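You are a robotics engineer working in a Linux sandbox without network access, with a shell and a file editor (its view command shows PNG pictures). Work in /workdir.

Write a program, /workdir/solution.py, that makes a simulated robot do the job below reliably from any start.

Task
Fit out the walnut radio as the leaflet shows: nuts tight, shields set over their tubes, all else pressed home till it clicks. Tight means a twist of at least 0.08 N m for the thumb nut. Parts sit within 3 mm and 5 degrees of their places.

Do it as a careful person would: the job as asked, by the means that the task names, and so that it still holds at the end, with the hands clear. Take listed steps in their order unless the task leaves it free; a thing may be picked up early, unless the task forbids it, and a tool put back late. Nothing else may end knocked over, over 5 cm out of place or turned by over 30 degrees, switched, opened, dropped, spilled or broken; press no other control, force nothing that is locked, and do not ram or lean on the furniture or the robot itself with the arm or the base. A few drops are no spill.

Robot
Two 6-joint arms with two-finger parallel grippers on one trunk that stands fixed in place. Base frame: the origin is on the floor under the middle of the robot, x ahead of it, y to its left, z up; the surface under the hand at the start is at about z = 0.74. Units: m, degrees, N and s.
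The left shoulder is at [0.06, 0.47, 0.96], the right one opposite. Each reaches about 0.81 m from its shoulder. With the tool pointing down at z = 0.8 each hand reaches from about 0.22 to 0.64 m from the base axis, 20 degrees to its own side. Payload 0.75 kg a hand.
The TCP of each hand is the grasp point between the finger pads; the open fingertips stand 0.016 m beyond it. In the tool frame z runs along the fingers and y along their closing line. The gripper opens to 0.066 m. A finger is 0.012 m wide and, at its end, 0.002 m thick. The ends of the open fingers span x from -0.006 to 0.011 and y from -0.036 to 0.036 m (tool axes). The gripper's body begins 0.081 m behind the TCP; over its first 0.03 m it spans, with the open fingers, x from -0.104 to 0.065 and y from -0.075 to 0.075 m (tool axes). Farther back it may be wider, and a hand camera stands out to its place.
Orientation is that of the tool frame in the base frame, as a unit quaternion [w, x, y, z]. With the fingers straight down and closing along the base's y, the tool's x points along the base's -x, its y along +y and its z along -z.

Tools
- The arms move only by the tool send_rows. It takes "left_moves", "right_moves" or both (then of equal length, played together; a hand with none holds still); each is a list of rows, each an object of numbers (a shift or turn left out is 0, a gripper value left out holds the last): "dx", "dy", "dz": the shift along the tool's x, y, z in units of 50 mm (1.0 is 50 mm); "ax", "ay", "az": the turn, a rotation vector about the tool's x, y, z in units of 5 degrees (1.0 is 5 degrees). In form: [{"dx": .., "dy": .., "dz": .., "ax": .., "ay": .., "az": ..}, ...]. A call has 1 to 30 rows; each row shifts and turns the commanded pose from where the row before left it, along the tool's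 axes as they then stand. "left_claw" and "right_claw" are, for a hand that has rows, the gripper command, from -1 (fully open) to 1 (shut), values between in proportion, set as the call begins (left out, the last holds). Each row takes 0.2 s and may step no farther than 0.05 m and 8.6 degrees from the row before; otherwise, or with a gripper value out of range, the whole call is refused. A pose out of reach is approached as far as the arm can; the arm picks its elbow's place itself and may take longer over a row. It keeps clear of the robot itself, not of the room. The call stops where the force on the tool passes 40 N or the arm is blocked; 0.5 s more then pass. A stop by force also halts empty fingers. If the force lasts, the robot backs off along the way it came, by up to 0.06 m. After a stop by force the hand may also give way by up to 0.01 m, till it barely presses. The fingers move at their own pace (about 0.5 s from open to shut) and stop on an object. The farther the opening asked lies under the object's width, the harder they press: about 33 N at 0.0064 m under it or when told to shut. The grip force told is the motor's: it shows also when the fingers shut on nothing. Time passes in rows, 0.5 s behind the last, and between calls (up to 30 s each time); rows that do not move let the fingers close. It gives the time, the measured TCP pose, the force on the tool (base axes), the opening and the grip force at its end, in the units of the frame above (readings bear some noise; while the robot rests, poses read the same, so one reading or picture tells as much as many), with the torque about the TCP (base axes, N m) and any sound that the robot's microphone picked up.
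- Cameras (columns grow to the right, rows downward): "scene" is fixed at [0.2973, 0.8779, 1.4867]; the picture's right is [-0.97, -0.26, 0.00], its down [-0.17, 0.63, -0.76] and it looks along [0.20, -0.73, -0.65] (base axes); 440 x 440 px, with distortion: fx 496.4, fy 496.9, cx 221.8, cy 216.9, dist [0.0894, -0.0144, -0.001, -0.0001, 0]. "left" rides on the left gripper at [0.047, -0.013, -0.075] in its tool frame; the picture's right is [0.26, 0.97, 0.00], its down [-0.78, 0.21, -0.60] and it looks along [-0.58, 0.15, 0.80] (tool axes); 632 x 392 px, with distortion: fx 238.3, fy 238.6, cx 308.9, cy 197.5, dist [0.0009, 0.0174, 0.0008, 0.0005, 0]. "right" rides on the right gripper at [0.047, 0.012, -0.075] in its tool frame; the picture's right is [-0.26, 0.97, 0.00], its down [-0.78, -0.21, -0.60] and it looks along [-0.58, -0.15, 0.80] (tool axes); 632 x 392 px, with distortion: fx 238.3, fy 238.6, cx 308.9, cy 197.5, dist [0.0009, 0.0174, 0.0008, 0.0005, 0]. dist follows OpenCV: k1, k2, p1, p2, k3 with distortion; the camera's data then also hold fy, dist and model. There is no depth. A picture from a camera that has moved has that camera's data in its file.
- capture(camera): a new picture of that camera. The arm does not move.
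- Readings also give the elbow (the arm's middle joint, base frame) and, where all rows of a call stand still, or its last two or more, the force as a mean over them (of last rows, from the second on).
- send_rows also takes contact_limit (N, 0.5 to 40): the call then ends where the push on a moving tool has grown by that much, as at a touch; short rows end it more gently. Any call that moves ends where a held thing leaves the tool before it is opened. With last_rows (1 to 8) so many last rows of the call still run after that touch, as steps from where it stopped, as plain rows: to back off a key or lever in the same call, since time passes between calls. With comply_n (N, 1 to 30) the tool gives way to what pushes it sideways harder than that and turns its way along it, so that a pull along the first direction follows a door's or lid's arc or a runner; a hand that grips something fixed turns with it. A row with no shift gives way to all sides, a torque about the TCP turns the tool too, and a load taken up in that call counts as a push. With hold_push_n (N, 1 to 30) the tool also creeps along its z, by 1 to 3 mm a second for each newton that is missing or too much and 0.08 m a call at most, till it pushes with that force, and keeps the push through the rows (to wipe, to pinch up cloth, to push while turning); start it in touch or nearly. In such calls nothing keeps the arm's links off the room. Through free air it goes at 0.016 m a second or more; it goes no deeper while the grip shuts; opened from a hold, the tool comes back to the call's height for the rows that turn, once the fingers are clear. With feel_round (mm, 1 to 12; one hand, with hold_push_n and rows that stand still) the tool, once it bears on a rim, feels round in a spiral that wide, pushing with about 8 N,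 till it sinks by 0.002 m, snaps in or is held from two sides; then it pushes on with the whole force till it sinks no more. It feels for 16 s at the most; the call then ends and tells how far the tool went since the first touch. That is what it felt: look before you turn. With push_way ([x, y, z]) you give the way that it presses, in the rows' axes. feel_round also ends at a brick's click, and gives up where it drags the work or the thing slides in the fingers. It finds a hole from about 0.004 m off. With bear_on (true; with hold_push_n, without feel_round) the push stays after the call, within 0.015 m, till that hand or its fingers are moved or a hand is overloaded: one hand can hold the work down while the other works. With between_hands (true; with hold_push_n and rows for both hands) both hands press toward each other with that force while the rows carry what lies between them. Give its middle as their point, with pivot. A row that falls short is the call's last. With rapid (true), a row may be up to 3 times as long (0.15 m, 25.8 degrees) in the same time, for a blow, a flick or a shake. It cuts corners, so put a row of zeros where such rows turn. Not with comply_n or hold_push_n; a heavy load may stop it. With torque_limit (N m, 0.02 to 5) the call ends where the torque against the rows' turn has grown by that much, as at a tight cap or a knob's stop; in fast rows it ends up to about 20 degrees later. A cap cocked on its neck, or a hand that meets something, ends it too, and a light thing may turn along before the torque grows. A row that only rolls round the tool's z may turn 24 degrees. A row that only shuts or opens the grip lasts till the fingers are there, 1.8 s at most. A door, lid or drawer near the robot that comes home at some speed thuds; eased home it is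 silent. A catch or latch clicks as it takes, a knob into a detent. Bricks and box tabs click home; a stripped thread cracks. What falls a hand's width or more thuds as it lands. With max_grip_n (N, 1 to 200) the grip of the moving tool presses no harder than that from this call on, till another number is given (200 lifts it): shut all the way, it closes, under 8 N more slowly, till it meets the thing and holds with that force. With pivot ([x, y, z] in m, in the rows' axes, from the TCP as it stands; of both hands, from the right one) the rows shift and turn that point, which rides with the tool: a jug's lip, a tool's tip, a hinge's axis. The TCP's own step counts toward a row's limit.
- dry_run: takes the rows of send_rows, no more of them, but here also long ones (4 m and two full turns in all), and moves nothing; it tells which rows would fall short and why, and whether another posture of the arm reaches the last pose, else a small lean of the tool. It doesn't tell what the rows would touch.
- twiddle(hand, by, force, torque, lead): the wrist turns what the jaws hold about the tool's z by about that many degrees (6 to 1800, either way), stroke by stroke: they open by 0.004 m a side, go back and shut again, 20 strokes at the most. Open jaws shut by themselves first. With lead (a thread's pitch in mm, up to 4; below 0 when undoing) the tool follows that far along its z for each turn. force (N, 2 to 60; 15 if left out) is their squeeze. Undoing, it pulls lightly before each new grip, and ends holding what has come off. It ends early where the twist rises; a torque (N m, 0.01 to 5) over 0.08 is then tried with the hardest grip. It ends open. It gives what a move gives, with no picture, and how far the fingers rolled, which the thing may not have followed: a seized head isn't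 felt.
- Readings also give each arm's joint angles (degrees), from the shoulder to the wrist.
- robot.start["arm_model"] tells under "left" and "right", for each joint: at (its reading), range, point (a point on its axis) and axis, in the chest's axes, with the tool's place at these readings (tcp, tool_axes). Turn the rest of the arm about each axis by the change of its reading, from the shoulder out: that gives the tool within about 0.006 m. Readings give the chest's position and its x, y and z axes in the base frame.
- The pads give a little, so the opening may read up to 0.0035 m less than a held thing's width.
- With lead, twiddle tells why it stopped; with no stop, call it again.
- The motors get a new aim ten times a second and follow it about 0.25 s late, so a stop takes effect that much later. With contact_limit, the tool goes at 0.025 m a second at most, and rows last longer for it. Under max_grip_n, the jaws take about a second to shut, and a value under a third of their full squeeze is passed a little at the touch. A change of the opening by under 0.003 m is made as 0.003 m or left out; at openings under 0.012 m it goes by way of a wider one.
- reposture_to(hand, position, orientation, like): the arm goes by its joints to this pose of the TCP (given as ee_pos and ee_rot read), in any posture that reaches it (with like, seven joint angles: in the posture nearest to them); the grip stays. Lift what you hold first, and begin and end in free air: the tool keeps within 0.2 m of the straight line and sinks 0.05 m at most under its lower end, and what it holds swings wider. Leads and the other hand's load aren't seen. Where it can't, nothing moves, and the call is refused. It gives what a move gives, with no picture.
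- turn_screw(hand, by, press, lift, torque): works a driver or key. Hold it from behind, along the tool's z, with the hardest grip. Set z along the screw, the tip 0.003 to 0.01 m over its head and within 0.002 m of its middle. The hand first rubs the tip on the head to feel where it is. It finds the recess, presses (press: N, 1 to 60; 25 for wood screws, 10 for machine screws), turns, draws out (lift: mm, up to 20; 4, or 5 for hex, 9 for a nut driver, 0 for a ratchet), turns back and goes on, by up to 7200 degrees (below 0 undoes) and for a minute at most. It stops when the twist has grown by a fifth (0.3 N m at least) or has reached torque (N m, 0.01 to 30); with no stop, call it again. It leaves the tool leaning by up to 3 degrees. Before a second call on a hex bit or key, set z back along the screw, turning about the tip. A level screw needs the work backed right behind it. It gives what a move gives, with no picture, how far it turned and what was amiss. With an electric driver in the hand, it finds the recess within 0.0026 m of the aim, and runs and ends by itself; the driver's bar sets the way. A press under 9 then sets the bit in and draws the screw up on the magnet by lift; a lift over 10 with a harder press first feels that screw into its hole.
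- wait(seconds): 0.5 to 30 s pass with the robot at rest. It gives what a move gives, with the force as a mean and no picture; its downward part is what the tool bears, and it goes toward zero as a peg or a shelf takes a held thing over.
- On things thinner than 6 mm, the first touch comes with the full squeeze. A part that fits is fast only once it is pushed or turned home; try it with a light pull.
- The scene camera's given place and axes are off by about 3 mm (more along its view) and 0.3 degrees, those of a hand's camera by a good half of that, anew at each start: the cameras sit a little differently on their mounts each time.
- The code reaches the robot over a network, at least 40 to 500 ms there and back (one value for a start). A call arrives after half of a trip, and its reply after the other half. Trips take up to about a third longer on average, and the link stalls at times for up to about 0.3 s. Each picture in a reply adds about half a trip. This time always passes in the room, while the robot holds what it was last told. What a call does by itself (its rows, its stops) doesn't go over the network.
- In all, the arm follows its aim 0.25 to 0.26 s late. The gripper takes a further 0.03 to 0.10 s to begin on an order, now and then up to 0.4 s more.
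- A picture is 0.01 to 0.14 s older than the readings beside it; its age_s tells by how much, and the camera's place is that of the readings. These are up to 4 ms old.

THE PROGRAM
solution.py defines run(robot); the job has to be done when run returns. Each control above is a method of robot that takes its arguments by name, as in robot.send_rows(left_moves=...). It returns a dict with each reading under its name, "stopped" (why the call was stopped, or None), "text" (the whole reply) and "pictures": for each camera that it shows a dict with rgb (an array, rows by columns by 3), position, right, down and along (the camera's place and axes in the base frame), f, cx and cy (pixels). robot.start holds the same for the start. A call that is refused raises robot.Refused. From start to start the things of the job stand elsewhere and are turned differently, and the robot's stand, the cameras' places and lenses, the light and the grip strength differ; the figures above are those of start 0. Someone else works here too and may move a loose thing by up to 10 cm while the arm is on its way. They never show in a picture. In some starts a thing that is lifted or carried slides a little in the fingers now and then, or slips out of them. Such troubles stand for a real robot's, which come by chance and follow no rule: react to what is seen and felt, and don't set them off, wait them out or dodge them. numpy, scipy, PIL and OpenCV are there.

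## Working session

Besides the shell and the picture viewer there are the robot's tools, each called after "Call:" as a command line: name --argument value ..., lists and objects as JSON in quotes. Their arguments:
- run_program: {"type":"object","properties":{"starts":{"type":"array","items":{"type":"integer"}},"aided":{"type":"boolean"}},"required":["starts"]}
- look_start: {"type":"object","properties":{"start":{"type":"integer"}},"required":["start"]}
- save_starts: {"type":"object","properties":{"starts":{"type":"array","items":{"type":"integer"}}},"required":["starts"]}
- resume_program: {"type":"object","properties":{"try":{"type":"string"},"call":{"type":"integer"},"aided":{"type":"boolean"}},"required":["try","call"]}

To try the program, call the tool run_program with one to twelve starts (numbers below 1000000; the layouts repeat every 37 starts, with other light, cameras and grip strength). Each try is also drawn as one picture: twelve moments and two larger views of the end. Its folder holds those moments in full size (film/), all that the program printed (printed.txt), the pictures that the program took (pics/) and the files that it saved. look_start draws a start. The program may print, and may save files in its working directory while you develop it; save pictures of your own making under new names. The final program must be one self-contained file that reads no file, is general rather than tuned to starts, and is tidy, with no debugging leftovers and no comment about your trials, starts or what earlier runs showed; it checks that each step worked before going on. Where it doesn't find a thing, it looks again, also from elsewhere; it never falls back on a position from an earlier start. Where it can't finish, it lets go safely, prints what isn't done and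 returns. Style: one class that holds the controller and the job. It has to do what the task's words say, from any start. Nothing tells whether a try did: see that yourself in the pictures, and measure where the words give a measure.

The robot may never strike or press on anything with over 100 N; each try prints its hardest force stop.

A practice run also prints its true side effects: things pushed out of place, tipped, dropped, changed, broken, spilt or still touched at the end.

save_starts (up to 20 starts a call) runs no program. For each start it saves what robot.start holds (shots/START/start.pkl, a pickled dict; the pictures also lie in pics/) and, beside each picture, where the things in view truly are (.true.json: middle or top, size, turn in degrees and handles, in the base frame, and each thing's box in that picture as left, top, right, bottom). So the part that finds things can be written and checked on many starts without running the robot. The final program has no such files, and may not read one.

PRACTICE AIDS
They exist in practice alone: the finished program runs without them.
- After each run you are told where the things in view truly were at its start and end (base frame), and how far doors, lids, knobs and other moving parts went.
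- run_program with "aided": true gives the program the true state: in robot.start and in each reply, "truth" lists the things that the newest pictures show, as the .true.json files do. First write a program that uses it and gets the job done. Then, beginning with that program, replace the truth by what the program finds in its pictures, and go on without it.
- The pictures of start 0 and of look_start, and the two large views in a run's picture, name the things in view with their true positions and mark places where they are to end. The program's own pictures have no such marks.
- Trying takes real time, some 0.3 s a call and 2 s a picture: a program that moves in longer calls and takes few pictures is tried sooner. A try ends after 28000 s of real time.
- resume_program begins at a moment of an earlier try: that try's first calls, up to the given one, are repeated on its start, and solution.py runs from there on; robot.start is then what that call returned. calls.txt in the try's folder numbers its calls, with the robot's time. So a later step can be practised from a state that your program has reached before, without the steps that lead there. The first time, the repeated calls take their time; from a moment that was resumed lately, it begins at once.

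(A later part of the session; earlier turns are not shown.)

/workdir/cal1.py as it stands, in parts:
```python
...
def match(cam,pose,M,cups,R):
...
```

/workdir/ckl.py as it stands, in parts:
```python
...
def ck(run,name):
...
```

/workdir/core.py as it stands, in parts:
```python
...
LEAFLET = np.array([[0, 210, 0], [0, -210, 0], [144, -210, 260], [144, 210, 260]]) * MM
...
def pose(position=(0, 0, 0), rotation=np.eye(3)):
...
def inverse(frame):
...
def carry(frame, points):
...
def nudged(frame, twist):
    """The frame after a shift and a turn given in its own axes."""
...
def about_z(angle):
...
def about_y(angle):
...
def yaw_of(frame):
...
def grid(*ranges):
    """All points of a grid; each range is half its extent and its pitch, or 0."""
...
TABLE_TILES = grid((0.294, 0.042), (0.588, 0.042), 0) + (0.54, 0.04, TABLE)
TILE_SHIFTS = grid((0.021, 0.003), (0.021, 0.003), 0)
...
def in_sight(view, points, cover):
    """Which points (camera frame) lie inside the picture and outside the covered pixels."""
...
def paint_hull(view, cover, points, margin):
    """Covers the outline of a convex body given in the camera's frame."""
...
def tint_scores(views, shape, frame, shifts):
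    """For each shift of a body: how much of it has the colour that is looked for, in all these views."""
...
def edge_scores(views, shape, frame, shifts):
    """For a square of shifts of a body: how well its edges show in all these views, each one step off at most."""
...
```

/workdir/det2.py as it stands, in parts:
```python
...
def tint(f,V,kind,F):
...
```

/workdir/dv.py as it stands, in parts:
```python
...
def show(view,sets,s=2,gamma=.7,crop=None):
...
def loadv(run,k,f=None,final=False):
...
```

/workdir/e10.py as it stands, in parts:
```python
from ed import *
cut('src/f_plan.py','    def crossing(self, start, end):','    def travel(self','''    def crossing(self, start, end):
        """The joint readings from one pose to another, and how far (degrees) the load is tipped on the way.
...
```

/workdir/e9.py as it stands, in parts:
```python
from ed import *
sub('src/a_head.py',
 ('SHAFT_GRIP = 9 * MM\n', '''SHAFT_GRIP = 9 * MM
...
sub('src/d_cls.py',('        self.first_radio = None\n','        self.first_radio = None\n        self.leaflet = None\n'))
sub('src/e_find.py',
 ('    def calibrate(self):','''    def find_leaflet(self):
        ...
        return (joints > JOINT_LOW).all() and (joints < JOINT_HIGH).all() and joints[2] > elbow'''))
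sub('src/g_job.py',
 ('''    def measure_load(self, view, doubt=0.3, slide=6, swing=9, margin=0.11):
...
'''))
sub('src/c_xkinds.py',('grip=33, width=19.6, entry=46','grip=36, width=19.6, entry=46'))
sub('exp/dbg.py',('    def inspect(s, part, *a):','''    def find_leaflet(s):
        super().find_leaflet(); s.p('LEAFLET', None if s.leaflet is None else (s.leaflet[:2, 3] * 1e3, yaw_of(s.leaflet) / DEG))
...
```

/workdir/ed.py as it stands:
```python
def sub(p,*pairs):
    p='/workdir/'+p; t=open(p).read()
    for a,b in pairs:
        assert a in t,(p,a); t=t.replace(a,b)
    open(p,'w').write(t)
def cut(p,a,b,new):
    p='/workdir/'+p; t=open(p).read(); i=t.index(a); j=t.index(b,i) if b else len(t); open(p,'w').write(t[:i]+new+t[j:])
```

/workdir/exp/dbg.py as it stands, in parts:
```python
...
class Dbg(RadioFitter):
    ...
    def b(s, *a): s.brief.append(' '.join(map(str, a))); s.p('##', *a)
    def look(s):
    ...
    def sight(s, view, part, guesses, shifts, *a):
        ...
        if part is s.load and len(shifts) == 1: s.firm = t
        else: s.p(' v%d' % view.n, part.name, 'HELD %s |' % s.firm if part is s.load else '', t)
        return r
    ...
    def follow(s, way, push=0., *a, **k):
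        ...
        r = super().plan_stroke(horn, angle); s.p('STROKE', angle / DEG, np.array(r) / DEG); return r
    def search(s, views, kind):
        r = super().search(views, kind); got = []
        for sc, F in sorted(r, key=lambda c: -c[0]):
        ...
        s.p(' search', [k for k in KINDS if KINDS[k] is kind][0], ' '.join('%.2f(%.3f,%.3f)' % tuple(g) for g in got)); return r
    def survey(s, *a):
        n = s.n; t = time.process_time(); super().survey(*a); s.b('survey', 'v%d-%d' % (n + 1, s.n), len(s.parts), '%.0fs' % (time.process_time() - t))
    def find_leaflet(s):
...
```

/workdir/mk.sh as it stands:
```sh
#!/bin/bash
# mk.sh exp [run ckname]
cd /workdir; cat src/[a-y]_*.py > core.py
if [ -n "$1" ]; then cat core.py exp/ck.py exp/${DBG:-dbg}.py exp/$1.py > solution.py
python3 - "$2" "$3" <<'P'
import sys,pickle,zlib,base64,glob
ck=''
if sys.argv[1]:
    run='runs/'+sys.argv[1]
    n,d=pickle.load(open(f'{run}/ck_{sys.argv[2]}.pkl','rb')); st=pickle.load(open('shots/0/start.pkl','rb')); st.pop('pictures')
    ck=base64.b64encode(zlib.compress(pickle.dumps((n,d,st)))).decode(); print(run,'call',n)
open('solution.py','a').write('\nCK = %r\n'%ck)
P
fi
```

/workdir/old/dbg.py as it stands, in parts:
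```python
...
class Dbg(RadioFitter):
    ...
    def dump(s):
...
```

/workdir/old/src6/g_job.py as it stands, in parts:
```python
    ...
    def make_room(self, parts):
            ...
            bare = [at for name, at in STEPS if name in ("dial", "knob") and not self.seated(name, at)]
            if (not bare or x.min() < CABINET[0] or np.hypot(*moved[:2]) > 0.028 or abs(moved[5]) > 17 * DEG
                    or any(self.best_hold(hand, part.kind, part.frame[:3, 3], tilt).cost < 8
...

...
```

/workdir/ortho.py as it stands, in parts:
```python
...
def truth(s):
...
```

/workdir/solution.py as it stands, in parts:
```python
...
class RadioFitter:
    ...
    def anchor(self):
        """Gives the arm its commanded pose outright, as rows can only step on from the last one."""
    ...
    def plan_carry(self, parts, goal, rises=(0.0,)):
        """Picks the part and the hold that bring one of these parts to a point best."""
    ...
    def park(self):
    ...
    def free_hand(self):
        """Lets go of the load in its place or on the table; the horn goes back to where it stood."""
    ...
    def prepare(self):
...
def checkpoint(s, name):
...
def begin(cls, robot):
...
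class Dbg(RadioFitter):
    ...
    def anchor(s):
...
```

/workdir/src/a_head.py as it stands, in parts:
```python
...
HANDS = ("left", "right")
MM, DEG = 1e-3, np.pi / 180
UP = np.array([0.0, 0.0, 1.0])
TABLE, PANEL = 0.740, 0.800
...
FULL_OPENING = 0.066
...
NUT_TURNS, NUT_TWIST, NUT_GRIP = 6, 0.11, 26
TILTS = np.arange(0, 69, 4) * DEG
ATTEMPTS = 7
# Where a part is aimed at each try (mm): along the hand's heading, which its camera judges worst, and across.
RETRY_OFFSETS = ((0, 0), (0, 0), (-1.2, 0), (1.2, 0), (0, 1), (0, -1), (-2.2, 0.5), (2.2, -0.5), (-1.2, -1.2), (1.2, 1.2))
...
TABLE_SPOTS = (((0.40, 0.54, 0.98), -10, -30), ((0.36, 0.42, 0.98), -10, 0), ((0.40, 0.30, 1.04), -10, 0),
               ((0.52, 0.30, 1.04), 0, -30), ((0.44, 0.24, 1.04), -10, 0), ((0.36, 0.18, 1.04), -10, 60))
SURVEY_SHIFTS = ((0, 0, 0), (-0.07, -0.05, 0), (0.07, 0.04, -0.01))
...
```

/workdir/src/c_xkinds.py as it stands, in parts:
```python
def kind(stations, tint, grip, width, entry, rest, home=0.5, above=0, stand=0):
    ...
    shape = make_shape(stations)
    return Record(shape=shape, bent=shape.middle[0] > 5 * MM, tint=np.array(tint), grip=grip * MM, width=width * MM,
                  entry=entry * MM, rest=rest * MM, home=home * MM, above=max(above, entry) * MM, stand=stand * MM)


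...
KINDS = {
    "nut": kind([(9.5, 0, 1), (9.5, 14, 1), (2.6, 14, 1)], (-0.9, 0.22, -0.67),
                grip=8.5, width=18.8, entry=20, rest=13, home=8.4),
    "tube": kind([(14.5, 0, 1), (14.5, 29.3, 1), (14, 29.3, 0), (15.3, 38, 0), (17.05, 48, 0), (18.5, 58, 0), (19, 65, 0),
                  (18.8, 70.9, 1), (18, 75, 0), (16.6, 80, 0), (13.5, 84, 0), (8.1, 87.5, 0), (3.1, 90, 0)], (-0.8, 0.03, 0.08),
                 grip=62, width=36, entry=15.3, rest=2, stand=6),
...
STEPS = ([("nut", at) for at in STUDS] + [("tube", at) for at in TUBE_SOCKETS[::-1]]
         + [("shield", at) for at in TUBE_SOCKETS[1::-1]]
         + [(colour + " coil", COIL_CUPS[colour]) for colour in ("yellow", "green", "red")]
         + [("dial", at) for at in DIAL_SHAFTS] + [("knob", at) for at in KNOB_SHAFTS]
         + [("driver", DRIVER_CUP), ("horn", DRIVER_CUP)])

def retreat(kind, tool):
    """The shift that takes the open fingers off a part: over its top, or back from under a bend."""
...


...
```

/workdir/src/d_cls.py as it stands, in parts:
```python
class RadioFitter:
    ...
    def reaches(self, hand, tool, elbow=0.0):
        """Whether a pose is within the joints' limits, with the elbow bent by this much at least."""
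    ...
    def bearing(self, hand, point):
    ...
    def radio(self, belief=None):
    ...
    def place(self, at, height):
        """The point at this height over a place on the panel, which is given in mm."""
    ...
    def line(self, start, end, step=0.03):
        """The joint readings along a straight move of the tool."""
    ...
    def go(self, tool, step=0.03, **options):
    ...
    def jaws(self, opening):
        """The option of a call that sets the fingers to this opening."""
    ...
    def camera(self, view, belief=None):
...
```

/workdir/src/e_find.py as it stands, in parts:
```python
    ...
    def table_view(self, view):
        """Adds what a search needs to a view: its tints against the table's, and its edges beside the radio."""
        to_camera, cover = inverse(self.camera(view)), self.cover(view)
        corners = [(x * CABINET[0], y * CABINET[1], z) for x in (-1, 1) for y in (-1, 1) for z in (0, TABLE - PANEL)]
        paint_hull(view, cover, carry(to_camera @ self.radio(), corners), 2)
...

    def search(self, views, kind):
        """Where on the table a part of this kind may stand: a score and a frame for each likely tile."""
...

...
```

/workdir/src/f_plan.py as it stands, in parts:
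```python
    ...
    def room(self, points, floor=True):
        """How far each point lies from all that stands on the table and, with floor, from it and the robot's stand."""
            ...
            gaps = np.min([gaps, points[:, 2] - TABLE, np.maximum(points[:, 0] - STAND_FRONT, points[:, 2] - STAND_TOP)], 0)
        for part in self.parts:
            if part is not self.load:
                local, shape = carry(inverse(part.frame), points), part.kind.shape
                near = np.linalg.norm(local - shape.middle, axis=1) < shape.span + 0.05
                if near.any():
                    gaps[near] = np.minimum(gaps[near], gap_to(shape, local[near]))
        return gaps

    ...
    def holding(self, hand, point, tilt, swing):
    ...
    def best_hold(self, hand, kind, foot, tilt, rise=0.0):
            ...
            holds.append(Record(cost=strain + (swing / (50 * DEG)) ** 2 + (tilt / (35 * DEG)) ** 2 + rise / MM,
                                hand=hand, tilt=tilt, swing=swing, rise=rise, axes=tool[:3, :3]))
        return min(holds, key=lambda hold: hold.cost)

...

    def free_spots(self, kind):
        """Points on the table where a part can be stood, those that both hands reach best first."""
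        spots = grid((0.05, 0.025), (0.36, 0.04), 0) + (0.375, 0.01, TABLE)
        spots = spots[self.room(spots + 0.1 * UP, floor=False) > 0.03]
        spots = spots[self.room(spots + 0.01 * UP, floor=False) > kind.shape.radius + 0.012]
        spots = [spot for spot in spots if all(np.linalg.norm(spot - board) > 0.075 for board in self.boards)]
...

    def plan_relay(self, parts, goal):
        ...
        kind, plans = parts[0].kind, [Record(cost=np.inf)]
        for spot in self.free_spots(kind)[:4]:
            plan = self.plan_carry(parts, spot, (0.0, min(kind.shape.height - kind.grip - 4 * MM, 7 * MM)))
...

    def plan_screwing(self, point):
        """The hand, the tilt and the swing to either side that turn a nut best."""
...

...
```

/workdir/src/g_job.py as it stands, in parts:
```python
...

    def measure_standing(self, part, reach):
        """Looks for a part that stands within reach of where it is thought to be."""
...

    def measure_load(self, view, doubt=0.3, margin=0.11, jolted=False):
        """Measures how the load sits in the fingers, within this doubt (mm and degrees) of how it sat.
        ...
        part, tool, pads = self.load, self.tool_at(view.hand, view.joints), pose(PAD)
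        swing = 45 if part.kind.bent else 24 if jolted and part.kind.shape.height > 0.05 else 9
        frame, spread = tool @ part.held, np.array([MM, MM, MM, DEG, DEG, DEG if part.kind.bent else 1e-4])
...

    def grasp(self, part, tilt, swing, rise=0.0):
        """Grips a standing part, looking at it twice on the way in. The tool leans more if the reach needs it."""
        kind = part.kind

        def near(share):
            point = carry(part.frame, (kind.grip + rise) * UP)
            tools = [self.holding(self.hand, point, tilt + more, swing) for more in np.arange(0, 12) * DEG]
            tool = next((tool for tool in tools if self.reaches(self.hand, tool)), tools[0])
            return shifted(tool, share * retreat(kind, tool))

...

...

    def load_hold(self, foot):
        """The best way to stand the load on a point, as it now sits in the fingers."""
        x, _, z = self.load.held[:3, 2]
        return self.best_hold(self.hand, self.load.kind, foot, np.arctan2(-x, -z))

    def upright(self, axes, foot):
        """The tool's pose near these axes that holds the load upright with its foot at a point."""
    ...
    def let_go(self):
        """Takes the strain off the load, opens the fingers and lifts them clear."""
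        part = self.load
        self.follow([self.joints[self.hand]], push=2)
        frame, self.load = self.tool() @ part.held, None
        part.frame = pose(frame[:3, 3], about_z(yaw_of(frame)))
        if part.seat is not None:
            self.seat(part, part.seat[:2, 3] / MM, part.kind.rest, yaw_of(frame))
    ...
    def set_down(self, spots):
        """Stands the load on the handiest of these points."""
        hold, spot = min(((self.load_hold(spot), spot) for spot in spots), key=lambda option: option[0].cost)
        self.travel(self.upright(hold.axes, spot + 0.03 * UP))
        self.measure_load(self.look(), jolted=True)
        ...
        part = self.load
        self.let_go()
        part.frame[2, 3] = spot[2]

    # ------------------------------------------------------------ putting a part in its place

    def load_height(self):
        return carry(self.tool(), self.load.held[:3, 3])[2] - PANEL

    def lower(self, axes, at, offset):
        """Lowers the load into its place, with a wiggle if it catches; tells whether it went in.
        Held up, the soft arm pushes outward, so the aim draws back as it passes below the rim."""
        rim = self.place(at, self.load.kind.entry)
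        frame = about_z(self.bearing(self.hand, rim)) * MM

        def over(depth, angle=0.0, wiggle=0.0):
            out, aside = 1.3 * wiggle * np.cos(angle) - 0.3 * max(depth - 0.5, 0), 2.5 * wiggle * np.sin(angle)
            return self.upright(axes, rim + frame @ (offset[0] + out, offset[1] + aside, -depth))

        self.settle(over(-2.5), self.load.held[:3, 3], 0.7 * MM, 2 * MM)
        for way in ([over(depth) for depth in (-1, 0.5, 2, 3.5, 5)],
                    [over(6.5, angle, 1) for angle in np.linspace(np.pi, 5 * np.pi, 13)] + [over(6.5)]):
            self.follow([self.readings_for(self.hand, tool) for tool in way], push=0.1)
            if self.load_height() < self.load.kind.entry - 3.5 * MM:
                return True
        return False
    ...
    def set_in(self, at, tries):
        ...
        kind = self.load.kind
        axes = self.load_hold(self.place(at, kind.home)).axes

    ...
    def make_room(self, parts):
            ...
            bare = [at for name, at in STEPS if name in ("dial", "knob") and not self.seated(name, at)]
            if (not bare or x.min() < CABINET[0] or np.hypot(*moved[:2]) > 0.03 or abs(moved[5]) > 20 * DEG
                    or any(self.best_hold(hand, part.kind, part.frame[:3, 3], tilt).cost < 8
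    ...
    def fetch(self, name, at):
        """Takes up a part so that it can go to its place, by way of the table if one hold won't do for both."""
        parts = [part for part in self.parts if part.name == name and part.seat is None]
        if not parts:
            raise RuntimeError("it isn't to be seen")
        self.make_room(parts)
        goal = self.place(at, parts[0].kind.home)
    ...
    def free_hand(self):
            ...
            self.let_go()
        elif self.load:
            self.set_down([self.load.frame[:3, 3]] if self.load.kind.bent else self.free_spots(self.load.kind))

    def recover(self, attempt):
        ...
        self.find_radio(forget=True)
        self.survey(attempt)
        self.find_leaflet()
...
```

View /workdir/v/a.png

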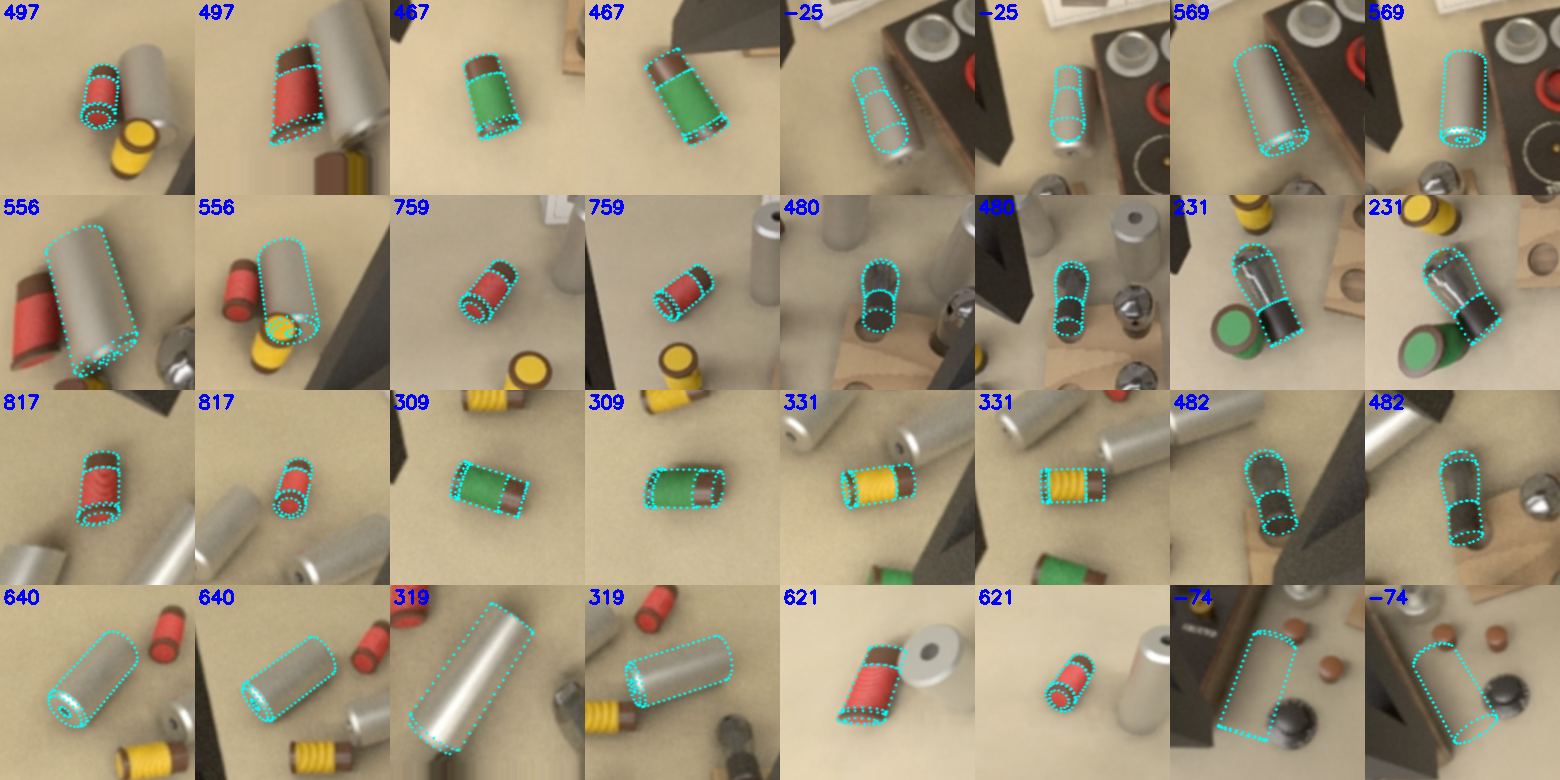

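```bash
cd /workdir && cat > e11.py <<'E'
from ed import *
sub('src/c_xkinds.py',
('''    return Record(shape=shape, bent=shape.middle[0] > 5 * MM, tint=np.array(tint), grip=grip * MM, width=width * MM,
                  entry=entry * MM, rest=rest * MM, home=home * MM, above=max(above, entry) * MM, stand=stand * MM)
''','''    return Record(shape=shape, bent=shape.middle[0] > 5 * MM, tall=shape.height > 0.05, tint=np.array(tint),
                  grip=grip * MM, width=width * MM, entry=entry * MM, rest=rest * MM, home=home * MM,
                  above=max(above, entry) * MM, stand=stand * MM)
'''),
('''def retreat(kind, tool):''','''def lying(kind, spot, yaw):
    """The frame of a part on its side, with its middle over a point and its top toward yaw."""
    axes = about_z(yaw) @ about_y(88 * DEG)
    return pose(spot + kind.width / 2 * UP - axes @ kind.shape.middle, axes)


def fallen(frame):
    return frame[2, 2] < 0.7


def pointing(frame):
    """The yaw toward which a fallen part's top points."""
    return np.arctan2(frame[1, 2], frame[0, 2])


def stirred(kind, frame):
    """Frames near that of a fallen part: turned a little about its grip, or with its foot propped up."""
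    grip = pose(kind.grip * UP)
    return [frame @ nudged(grip, twist) @ inverse(grip) for twist in grid(0, 0, 0, (10 * DEG, 5 * DEG), (20 * DEG, 10 * DEG), 0)]


def retreat(kind, tool):'''))
sub('src/a_head.py',
('''TILTS = np.arange(0, 69, 4) * DEG
''','''TILTS = np.arange(0, 69, 4) * DEG
FALLEN_SPREAD = np.array([2 * MM, 3 * MM, 3 * MM, 4 * DEG, 4 * DEG, 1e-4])
'''))
cut('src/e_find.py','    def search(self, views, kind):',None,'''    def search(self, views, kind, rests):
        """Where on the table a part of this kind may rest in one of these frames: scores and frames, best first."""
        spread = np.r_[0.45, 0.1 + 0.2 * np.abs(kind.tint[1:])]
        for view in views:
            likeness = np.exp(-0.5 * (((view.tints - kind.tint) / spread) ** 2).sum(2))
            view.likeness = np.dstack([likeness * view.beside[..., 2], view.beside[..., 2]]).astype(np.float32)
        shifts, found = TILE_SHIFTS, []
        for tile in TABLE_TILES:
            near = [view for view in views if np.linalg.norm(carry(view.to_camera, tile)) < 0.55]
            for frame in (shifted(rest, tile) for rest in rests):
                if near and tint_scores(near, kind.shape, frame, shifts[::8]).max() > 0.2:
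                    scores = np.sqrt(tint_scores(near, kind.shape, frame, shifts)) * edge_scores(near, kind.shape, frame, shifts)
                    found.append((scores.max(), shifted(frame, shifts[scores.argmax()])))
        return sorted(found, key=lambda match: -match[0])

    def search_standing(self, views, kind):
        """The matches for a part that stands upright. The horn's are turned to where they fit best."""
        rests = [pose(kind.stand * UP, about_z(yaw)) for yaw in np.arange(0, 360, 30 if kind.bent else 360) * DEG]
        found = self.search(views, kind, rests)
        for k, (score, frame) in enumerate(found[:5] if kind.bent else ()):
            frames = [frame @ pose(rotation=about_z(yaw)) for yaw in grid((20 * DEG, 4 * DEG))[:, 0]]
            found[k] = score, max(frames, key=lambda each: edge_scores(views, kind.shape, each, TILE_SHIFTS).max())
        return found

    def search_fallen(self, views, kind):
        """The matches for a part on its side. The likeliest places are fitted both ways round in their nearest
        views, and scored by how many more of the part's edge points are found there than missed."""
        rests = [lying(kind, np.zeros(3), yaw) for yaw in np.arange(0, 360, 20) * DEG]
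        places, found, shifts = [], [], grid((0.012, 0.002), (0.012, 0.002), 0)
        for _, frame in self.search(views, kind, rests):
            spot = np.r_[carry(frame, kind.shape.middle)[:2], TABLE]
            if len(places) < 8 and self.vacant(kind, frame) and all(np.linalg.norm(spot - place) > 0.03 for place in places):
                places.append(spot)
                near = [view for view in views if in_sight(view, carry(view.to_camera @ frame, kind.shape.inside), view.fingers).all()]
                near.sort(key=lambda view: np.linalg.norm(carry(view.to_camera, spot)))
                for yaw in (pointing(frame), pointing(frame) + np.pi) if near else ():
                    guesses = stirred(kind, lying(kind, spot, yaw))
                    fits = [self.sight(view, Record(kind=kind), guesses, shifts, FALLEN_SPREAD) for view in near[:4]]
                    found.append((sum(2 * fit.count - fit.expected for fit in fits), max(fits, key=lambda fit: fit.count).frame))
        return found

    def vacant(self, kind, frame):
        return self.room(carry(frame, kind.shape.inside)).min() > 0

    def missing(self):
        """The names of the parts whose places aren't known, each as often as it is lacking."""
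        names = [name for name, _ in STEPS]
        for part in self.parts:
            names.remove(part.name)
        return names

    def adopt(self, matches, least):
        """Takes the best matches that score more than least for the parts that are missing."""
        for score, frame, name in sorted(matches, key=lambda match: -match[0]):
            if score > least and name in self.missing() and self.vacant(KINDS[name], frame):
                self.parts.append(Record(name=name, kind=KINDS[name], frame=frame, seat=None))

    def identify(self, views, toppled):
        """Finds the missing parts in these views; with toppled, tall ones may lie on their sides."""
        views = [self.table_view(view) for view in views]
        standing = [(*match, name) for name in set(self.missing()) for match in self.search_standing(views, KINDS[name])]
        self.adopt(standing, 0.28)
        for name in sorted(set(self.missing())):
            if toppled and KINDS[name].tall and not KINDS[name].bent:
                views = [self.table_view(view) for view in views]
                self.adopt([(*match, name) for match in self.search_fallen(views, KINDS[name])], 200)
        self.adopt(standing, 0.19)

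    def survey(self, rounds=1, toppled=False):
        """Finds the parts that are still loose in so many rounds of looks, and in more as long as some don't show."""
        fitted, views = [part for part in self.parts if part.seat is not None], []
        for count, shift in enumerate(SURVEY_SHIFTS if len(fitted) < len(STEPS) else (), 1):
            for hand in sorted(HANDS, key=lambda hand: hand != self.hand):
                self.use(hand)
                for position, *angles in TABLE_SPOTS:
                    tool = self.facing(np.add(position, shift), *angles)
                    if self.reaches(hand, tool):
                        self.travel(tool, **self.jaws(FULL_OPENING))
                        views.append(self.look())
            if count >= min(rounds, len(SURVEY_SHIFTS)):
                self.parts = list(fitted)
                self.identify(views, toppled)
                if not self.missing():
                    break
        self.boards += [part.frame[:3, 3] for part in self.parts
                        if part.kind.stand and part.seat is None and not fallen(part.frame)]
''')
sub('src/f_plan.py',
('''    def free_spots(self, kind):
        """Points on the table where a part can be stood, those that both hands reach best first."""''',
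'''    def free_spots(self, radius):
        """Points on the table with room for a part of this radius, those that both hands reach best first."""'''),
('> kind.shape.radius + 0.012]','> radius + 0.012]'),
('self.free_spots(kind)[:4]','self.free_spots(kind.shape.radius)[:4]'),
('''    def plan_screwing(self, point):''','''    def best_stand(self, hand, kind, held, spots):
        """The best way to stand a part on one of these points, as it sits in the fingers."""
        x, _, z = held[:3, 2]
        holds = [self.best_hold(hand, kind, spot, np.arctan2(-x, -z)) for spot in spots]
        return min(holds, key=lambda hold: hold.cost)

    def best_lay(self, hand, kind, held):
        """The best way to lay a fallen part down again, across the arm's plane and where there is room to right it."""
        tools = [lying(kind, spot, self.bearing(hand, spot) + side * 90 * DEG) @ inverse(held)
                 for spot in self.free_spots(kind.shape.height / 2)[:6] for side in (1, -1)]
        holds = [Record(cost=self.strain(hand, tool, kind.width + 0.014, [retreat(kind, tool)]), tool=tool) for tool in tools]
        return min([Record(cost=np.inf)] + holds, key=lambda hold: hold.cost)

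    def plan_righting(self, part):
        """The hold in which a fallen part can be stood up or, failing that, be laid down handier."""
        kind, plans = part.kind, [Record(cost=np.inf)]
        point, spots = carry(part.frame, kind.grip * UP), self.free_spots(kind.shape.radius)[:6]
        for hand, side, tilt in product(HANDS, (0, np.pi), np.arange(-45, 56, 5) * DEG):
            swing = pointing(part.frame) + side - self.bearing(hand, point)
            tool = self.holding(hand, point, tilt, swing)
            strain, held = self.strain(hand, tool, kind.width + 0.014, [retreat(kind, tool)]), inverse(tool) @ part.frame
            if strain < min(plan.cost for plan in plans):
                stand, lay = self.best_stand(hand, kind, held, spots).cost, self.best_lay(hand, kind, held).cost + 15
                plans.append(Record(cost=strain + min(stand, lay), hand=hand, tilt=tilt, swing=swing, rise=0.0, stands=stand < lay))
        return min(plans, key=lambda plan: plan.cost)

    def plan_screwing(self, point):'''),
('''hand=hand, tilt=tilt, swing=swing, rise=rise, axes=tool[:3, :3]))''','''hand=hand, tilt=tilt, swing=swing, rise=rise, axes=tool[:3, :3], foot=foot))'''))
cut('src/g_job.py','    def measure_standing(','    def measure_load(','''    def measure_resting(self, part, reach):
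        """Looks for a part within reach of where it is thought to stand or lie."""
        guesses = [part.frame]
        spread = [3 * MM, 3 * MM, 2 * MM, 0.3 * DEG, 0.3 * DEG, 5 * DEG if part.kind.bent and part.seat is None else 1e-4]
        if fallen(part.frame):
            guesses, spread = stirred(part.kind, part.frame), FALLEN_SPREAD
        fit = self.sight(self.look(), part, guesses, grid((reach, MM), (reach, MM), (2 * MM, 2 * MM)), spread)
        if not fit.good:
            raise RuntimeError("it isn't where it was seen")
        part.frame = fit.frame

''')
sub('src/g_job.py',
('measure_standing','measure_resting'),
('jolted and part.kind.shape.height > 0.05','jolted and part.kind.tall'),
('''        """Grips a standing part, looking at it twice on the way in. The tool leans more if the reach needs it."""
        kind = part.kind

        def near(share):
            point = carry(part.frame, (kind.grip + rise) * UP)
            tools = [self.holding(self.hand, point, tilt + more, swing) for more in np.arange(0, 12) * DEG]
''','''        """Grips a part, looking at it twice on the way in. The tool leans more if the reach needs it."""
        kind, seen = part.kind, part.frame

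        def near(share):
            point = carry(part.frame, (kind.grip + rise) * UP)
            veer = pointing(part.frame) - pointing(seen) if fallen(seen) else 0
            tools = [self.holding(self.hand, point, tilt + more, swing + veer) for more in np.arange(0, 12) * DEG]
'''),
('''    def load_hold(self, foot):
        """The best way to stand the load on a point, as it now sits in the fingers."""
        x, _, z = self.load.held[:3, 2]
        return self.best_hold(self.hand, self.load.kind, foot, np.arctan2(-x, -z))

''',''),
('''        part.frame = pose(frame[:3, 3], about_z(yaw_of(frame)))
''','''        part.frame = frame if fallen(frame) else pose(frame[:3, 3], about_z(yaw_of(frame)))
'''),
('''        hold, spot = min(((self.load_hold(spot), spot) for spot in spots), key=lambda option: option[0].cost)
''','''        part = self.load
        hold = self.best_stand(self.hand, part.kind, part.held, spots)
        spot = hold.foot
'''),
('''        part = self.load
        self.let_go()
        part.frame[2, 3] = spot[2]
''','''        self.let_go()
        part.frame[2, 3] = spot[2]

    def lay_down(self):
        hold = self.best_lay(self.hand, self.load.kind, self.load.held)
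        if hold.cost == np.inf:
            raise RuntimeError("there is no room to lay it down")
        self.travel(shifted(hold.tool, 0.03 * UP))
        self.go(shifted(hold.tool, 5 * MM * UP), 0.006)
        self.follow(self.line(self.tool(), shifted(hold.tool, -2 * MM * UP), 2 * MM), push=0.5)
        self.let_go()

    def right(self, part):
        """Stands a fallen part up, if the hands can get at it."""
        for _ in range(3):
            hold = self.plan_righting(part)
            if hold.cost > 150:
                return
            self.take(part, hold)
            if hold.stands:
                self.set_down(self.free_spots(part.kind.shape.radius)[:6])
                return
            self.lay_down()
'''),
('axes = self.load_hold(self.place(at, kind.home)).axes','axes = self.best_stand(self.hand, kind, self.load.held, [self.place(at, kind.home)]).axes'),
('''        parts = [part for part in self.parts if part.name == name and part.seat is None]
        if not parts:
            raise RuntimeError("it isn't to be seen")
''','''        for part in self.parts:
            if fallen(part.frame):
                self.right(part)
        parts = [part for part in self.parts if part.name == name and part.seat is None and not fallen(part.frame)]
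        if not parts:
            raise RuntimeError("it isn't to be seen, or lies where it can't be righted")
'''),
('''        elif self.load:
            self.set_down([self.load.frame[:3, 3]] if self.load.kind.bent else self.free_spots(self.load.kind))
''','''        elif self.load and fallen(self.tool() @ self.load.held):
            self.lay_down()
        elif self.load:
            self.set_down([self.load.frame[:3, 3]] if self.load.kind.bent else self.free_spots(self.load.kind.shape.radius))
'''),
('self.survey(attempt)','self.survey(attempt, toppled=True)'),
('np.hypot(*moved[:2]) > 0.03 ','np.hypot(*moved[:2]) > 0.028 '))
sub('exp/dbg.py',
('''    def search(s, views, kind):
        r = super().search(views, kind); got = []''','''    def search_fallen(s, views, kind):
        r = super().search_fallen(views, kind)
        s.p(' fallen', ' '.join('%d(%.3f,%.3f,%.0f)' % (e, *carry(F, kind.shape.middle)[:2], pointing(F) / DEG) for e, F in sorted(r, key=lambda m: -m[0])[:6])); return r
    def plan_righting(s, part):
        r = super().plan_righting(part); s.b('RIGHT', part.name, '%.1f' % r.cost, getattr(r, 'stands', '')); return r
    def search(s, views, kind, rests):
        r = super().search(views, kind, rests); got = []'''),
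('def survey(s, *a):','def survey(s, *a, **k):'),('super().survey(*a)','super().survey(*a, **k)'),
("else: s.p(' v%d' % view.n, part.name,","elif hasattr(part, 'name'): s.p(' v%d' % view.n, part.name,"))
E
python3 e11.py && ./mk.sh && cat > t40.py <<'E'
from dv import *
from ckl import ck
import sys,time
class F(RadioFitter):
    def search_fallen(s, views, kind):
        t=time.time(); r = super().search_fallen(views, kind)
        print('  fallen',[k for k in KINDS if KINDS[k] is kind][0],'%.0fs'%(time.time()-t), ' '.join('%d(%.3f,%.3f,%.0f,%.0f)' % (e, *carry(F, kind.shape.middle)[:2], pointing(F) / DEG,np.degrees(np.arccos(F[2,2]))) for e, F in sorted(r, key=lambda m: -m[0])[:6])); return r
for run,a in [(x.split(':')[0],int(x.split(':')[1])) for x in sys.argv[1:]]:
    views=[]; f=None; truth={}; c=ck(run,'01')
    for k in range(a,a+12):
        f,v=loadv(run,k,f); views.append(v)
        for x in v.truth: truth[x['name'],round(x['centre'][0],2),round(x['centre'][1],2)]=x
    f.__class__=F; f.leaflet=c.leaflet; f.load=None; f.parts=[]; f.boards=c.boards
    print(run,[(x['name'][-8:],x['centre'],x.get('tilt')) for x in truth.values() if x.get('tilt',0)>20])
    f.identify(views,True); print('  missing',f.missing())
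    for p in f.parts:
        if fallen(p.frame):
            t=time.time(); h=f.plan_righting(p)
            print('  ',p.name,carry(p.frame,p.kind.shape.middle),'%.0f'%(pointing(p.frame)/DEG),'%.0fs cost %.1f'%(time.time()-t,h.cost),(h.hand,round(h.tilt/DEG),round(h.swing/DEG),h.stands) if h.cost<1e9 else '')
    pickle.dump(f.parts,open(f'parts_{run}.pkl','wb'))
E
export OMP_NUM_THREADS=1 OPENBLAS_NUM_THREADS=1; (python3 t40.py 041_start0:65 041_start9:69 > o1.txt 2>&1 & python3 t40.py 041_start3:67 041_start5:69 > o2.txt 2>&1; wait); cat o1.txt o2.txt
```

```text
041_start0 [('e shield', [0.601, 0.252, 0.763], 90), ('e shield', [0.591, 0.408, 0.764], 90), ('dio tube', [0.21, 0.157, 0.757], 86), ('red coil', [0.604, 0.452, 0.757], 88), ('een coil', [0.382, 0.45, 0.757], 88), ('horn', [0.885, -0.301, 0.771], 92)]
  fallen green coil 8s 488(0.381,0.453,-157,85) 81(0.381,0.452,23,106) -320(0.343,0.439,-155,100) -354(0.324,0.424,25,82) -381(0.359,0.497,-68,112) -398(0.365,0.478,112,84)
  fallen red coil 14s 483(0.603,0.455,165,88) 76(0.594,0.458,-16,113) 16(0.565,0.465,171,84) -54(0.550,0.469,-29,65) -134(0.625,0.452,179,62) -286(0.609,0.412,-94,100)
  fallen shield 100s 407(0.601,0.255,165,90) 400(0.591,0.411,176,90) 382(0.594,0.411,-5,88) 285(0.604,0.254,-14,91) 156(0.432,0.218,88,73) -16(0.573,0.349,179,97)
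  fallen tube 46s 69(0.837,-0.251,-102,79) -7(0.421,0.316,-89,69) -11(0.694,0.129,115,88) -18(0.829,-0.243,64,104) -55(0.700,0.037,-95,84) -80(0.701,0.040,97,62)
  missing ['green coil', 'horn']
   red coil [0.603  0.4551 0.7542] 165 0s cost inf 
   shield [0.601  0.2549 0.7619] 165 0s cost inf 
   shield [0.5905 0.4112 0.7626] 176 1s cost 19.2 ('left', 5, 362, np.False_)
041_start9 [('dio tube', [0.411, 0.457, 0.757], 86), ('dio tube', [0.525, 0.358, 0.768], 113), ('red coil', [0.598, 0.492, 0.757], 88), ('horn', [0.825, -0.186, 0.771], 92)]
  fallen red coil 12s 762(0.600,0.495,144,86) 311(0.595,0.483,-27,103) -30(0.611,0.481,-23,128) -110(0.615,0.484,172,58) -208(0.598,0.516,-126,68) -319(0.566,0.530,-72,66)
  fallen tube 58s 451(0.531,0.361,-8,109) 326(0.412,0.458,31,81) 228(0.694,0.073,66,104) 83(0.704,0.078,-105,85) 82(0.521,0.362,172,76) 54(0.859,-0.177,-169,68)
  missing ['tube', 'tube', 'horn']
   red coil [0.5998 0.4951 0.7514] 144 5s cost 6.0 ('left', 35, 321, np.True_)
041_start3 [('e shield', [0.581, 0.386, 0.764], 90), ('e shield', [0.623, 0.504, 0.764], 90), ('dio tube', [0.488, 0.329, 0.767], 110), ('red coil', [0.687, 0.41, 0.757], 88), ('een coil', [0.425, 0.45, 0.757], 88), ('low coil', [0.526, 0.458, 0.757], 88)]
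  fallen green coil 8s 305(0.422,0.455,77,86) 87(0.427,0.474,-101,98) -1(0.422,0.453,-101,87) -185(0.410,0.462,11,105) -272(0.427,0.479,75,112) -304(0.407,0.469,-163,76)
  fallen red coil 12s 820(0.686,0.415,159,88) 389(0.672,0.418,-13,109) -89(0.704,0.413,-171,62) -95(0.705,0.409,34,129) -165(0.642,0.431,172,77) -172(0.693,0.463,-113,94)
  fallen shield 95s 643(0.619,0.509,140,90) 550(0.622,0.507,-40,91) 236(0.576,0.390,115,90) 164(0.572,0.389,-62,94) -123(0.662,-0.197,-81,99) -132(0.658,-0.191,105,68)
  fallen tube 49s 512(0.490,0.334,2,107) 163(0.521,0.447,-69,108) 88(0.518,0.453,91,104) 78(0.673,-0.325,159,82) 59(0.653,-0.264,-169,69) 7(0.707,0.047,110,68)
  fallen yellow coil 16s 368(0.524,0.461,96,87) 117(0.523,0.455,-70,111) 84(0.528,0.444,107,68) 69(0.527,0.439,-101,64) -109(0.527,0.498,-126,65) -181(0.530,0.500,37,106)
  missing ['tube', 'horn']
   green coil [0.4216 0.4545 0.7546] 77 6s cost 4.8 ('left', 50, 258, np.True_)
   red coil [0.6859 0.415  0.7536] 159 2s cost 15.2 ('left', -20, 164, np.True_)
   shield [0.619  0.509  0.7634] 140 5s cost 5.7 ('left', 55, 314, np.True_)
   shield [0.5765 0.3904 0.7646] 115 6s cost 6.2 ('left', -45, 121, np.True_)
   yellow coil [0.5242 0.461  0.7506] 96 5s cost 7.8 ('left', -25, 96, np.True_)
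041_start5 [('red coil', [0.69, 0.464, 0.757], 88)]
  fallen red coil 13s 533(0.692,0.464,147,88) 265(0.681,0.469,-26,110) 45(0.716,0.452,156,66) -7(0.671,0.419,-116,102) -19(0.675,0.418,75,69) -78(0.718,0.446,-29,102)
  missing ['horn']
   red coil [0.6922 0.4642 0.7545] 147 4s cost 6.1 ('left', 50, 327, np.True_)
```

```bash
cd /workdir && cat > e12.py <<'E'
from ed import *
sub('src/e_find.py',
('''        """Adds what a search needs to a view: its tints against the table's, and its edges beside the radio."""
        to_camera, cover = inverse(self.camera(view)), self.cover(view)
''','''        """Adds what a search needs to a view: its tints against the table's, its edges beside the radio,
        and the pixels where the fingers or the leaflet's drawings would mislead a fit."""
        to_camera, cover, view.busy = inverse(self.camera(view)), self.cover(view), view.fingers.copy()
        if self.leaflet is not None:
            paint_hull(view, view.busy, carry(to_camera @ self.leaflet, LEAFLET), 2)
'''),
('kind.shape.inside), view.fingers).all()]','kind.shape.inside), view.busy).all()]'),
('return self.room(carry(frame, kind.shape.inside)).min() > 0','return self.room(carry(frame, kind.shape.inside), floor=False).min() > 0'))
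E
python3 e12.py && ./mk.sh && export OMP_NUM_THREADS=1 OPENBLAS_NUM_THREADS=1; (python3 t40.py 041_start0:65 > o1.txt 2>&1 & python3 t40.py 041_start9:69 > o2.txt 2>&1; wait); cat o1.txt o2.txt | cut -c1-220
```

```text
041_start0 [('e shield', [0.601, 0.252, 0.763], 90), ('e shield', [0.591, 0.408, 0.764], 90), ('dio tube', [0.21, 0.157, 0.757], 86), ('red coil', [0.604, 0.452, 0.757], 88), ('een coil', [0.382, 0.45, 0.757], 88), ('hor
  fallen green coil 10s 488(0.381,0.453,-157,85) 81(0.381,0.452,23,106) -320(0.343,0.439,-155,100) -354(0.324,0.424,25,82) -381(0.359,0.497,-68,112) -398(0.365,0.478,112,84)
  fallen red coil 14s 483(0.603,0.455,165,88) 76(0.594,0.458,-16,113) 16(0.565,0.465,171,84) -54(0.550,0.469,-29,65) -134(0.625,0.452,179,62) -286(0.609,0.412,-94,100)
  fallen shield 102s 407(0.601,0.255,165,90) 400(0.591,0.411,176,90) 382(0.594,0.411,-5,88) 285(0.604,0.254,-14,91) 156(0.432,0.218,88,73) -16(0.573,0.349,179,97)
  fallen tube 49s 69(0.837,-0.251,-102,79) -7(0.421,0.316,-89,69) -11(0.694,0.129,115,88) -18(0.829,-0.243,64,104) -55(0.700,0.037,-95,84) -80(0.701,0.040,97,62)
  missing ['horn']
   green coil [0.3811 0.4528 0.7505] -157 5s cost 10.8 ('left', -30, -153, np.True_)
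   red coil [0.603  0.4551 0.7542] 165 0s cost inf 
   shield [0.601  0.2549 0.7619] 165 0s cost inf 
   shield [0.5905 0.4112 0.7626] 176 1s cost 19.2 ('left', 5, 362, np.False_)
041_start9 [('dio tube', [0.411, 0.457, 0.757], 86), ('dio tube', [0.525, 0.358, 0.768], 113), ('red coil', [0.598, 0.492, 0.757], 88), ('horn', [0.825, -0.186, 0.771], 92)]
  fallen red coil 12s 762(0.600,0.495,144,86) 311(0.595,0.483,-27,103) -30(0.611,0.481,-23,128) -110(0.615,0.484,172,58) -208(0.598,0.516,-126,68) -319(0.566,0.530,-72,66)
  fallen tube 62s 451(0.531,0.361,-8,109) 326(0.412,0.458,31,81) 82(0.521,0.362,172,76) 54(0.859,-0.177,-169,68) 20(0.412,0.449,-153,69) 17(0.650,0.090,112,69)
  missing ['horn']
   red coil [0.5998 0.4951 0.7514] 144 5s cost 6.0 ('left', 35, 321, np.True_)
   tube [0.5311 0.3607 0.7515] -8 0s cost inf 
   tube [0.4125 0.4577 0.7481] 31 3s cost 18.4 ('left', -10, 32, np.True_)
```

```bash
cd /workdir && cat > e13.py <<'E'
from ed import *
sub('src/e_find.py',
('''                for yaw in (pointing(frame), pointing(frame) + np.pi) if near else ():
                    guesses = stirred(kind, lying(kind, spot, yaw))
                    fits = [self.sight(view, Record(kind=kind), guesses, shifts, FALLEN_SPREAD) for view in near[:4]]
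                    found.append((sum(2 * fit.count - fit.expected for fit in fits), max(fits, key=lambda fit: fit.count).frame))
''','''                for way in (frame, lying(kind, spot, pointing(frame) + np.pi)):
                    fits = [self.sight(view, Record(kind=kind), stirred(kind, way), shifts, FALLEN_SPREAD) for view in near[:4]]
                    found.append((sum(2 * fit.count - fit.expected for fit in fits), way))
'''))
E
python3 e13.py; grep -n "for way in (frame" src/e_find.py; cat > exp/f3.py <<'E'
def run(robot):
    s = begin(Dbg, robot)
    if not s.parts:
        s.prepare(); rng = np.random.default_rng(int(abs(s.belief[30]) * 1e6))
        for name in ['tube', 'shield', rng.choice(['red', 'green', 'yellow']) + ' coil']:
            try:
                at = next(a for n, a in STEPS if n == name)
                plan = s.plan_carry([p for p in s.parts if p.name == name], s.place(at, 0.12))
                if plan.cost > 100: s.b('skip', name); continue
                s.take(plan.part, plan.hold); s.shift(rng.uniform(0.02, 0.05) * UP)
                T = s.tool(); way = np.r_[rng.normal(0, .015, 2), 0.03]; s.load = None
                s.follow(s.line(T, nudged(shifted(T, way), (0, 0, 0, rng.normal(0, .15), rng.normal(0, .25), 0)), 0.02), pause=0)
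                s.grip(plan.part.kind.width + 0.014); s.shift(0.03 * UP)
            except Exception as e: s.b('ERR', name, str(e)[:40]); s.anchor(); s.load = None; s.grip(FULL_OPENING)
        checkpoint(s, '01')
    if not any(fallen(p.frame) for p in s.parts): s.survey(1, toppled=True); checkpoint(s, '02')
    s.b('missing', s.missing())
    for again in range(2):
      for p in s.parts:
        if fallen(p.frame):
            try: s.right(p); s.b('after', p.name, 'fallen' if fallen(p.frame) else 'up'); s.look(); s.p('NOW', [(x['centre'], x.get('tilt')) for x in s.latest if x['name'].endswith(p.name)], p.frame[:3, 3] * 1e3)
            except Exception as e:
                s.b('ERR', p.name, repr(e)[:60]); s.anchor()
                try: s.free_hand()
                except Exception as e: s.b('ERR2', repr(e)[:60]); s.load = None; s.grip(FULL_OPENING)
    s.park()
    print(';'.join(s.brief)[-900:])
E
./mk.sh f3; python3 -c "import ast;ast.parse(open('solution.py').read())"
```

```text
87:                for way in (frame, lying(kind, spot, pointing(frame) + np.pi)):
```

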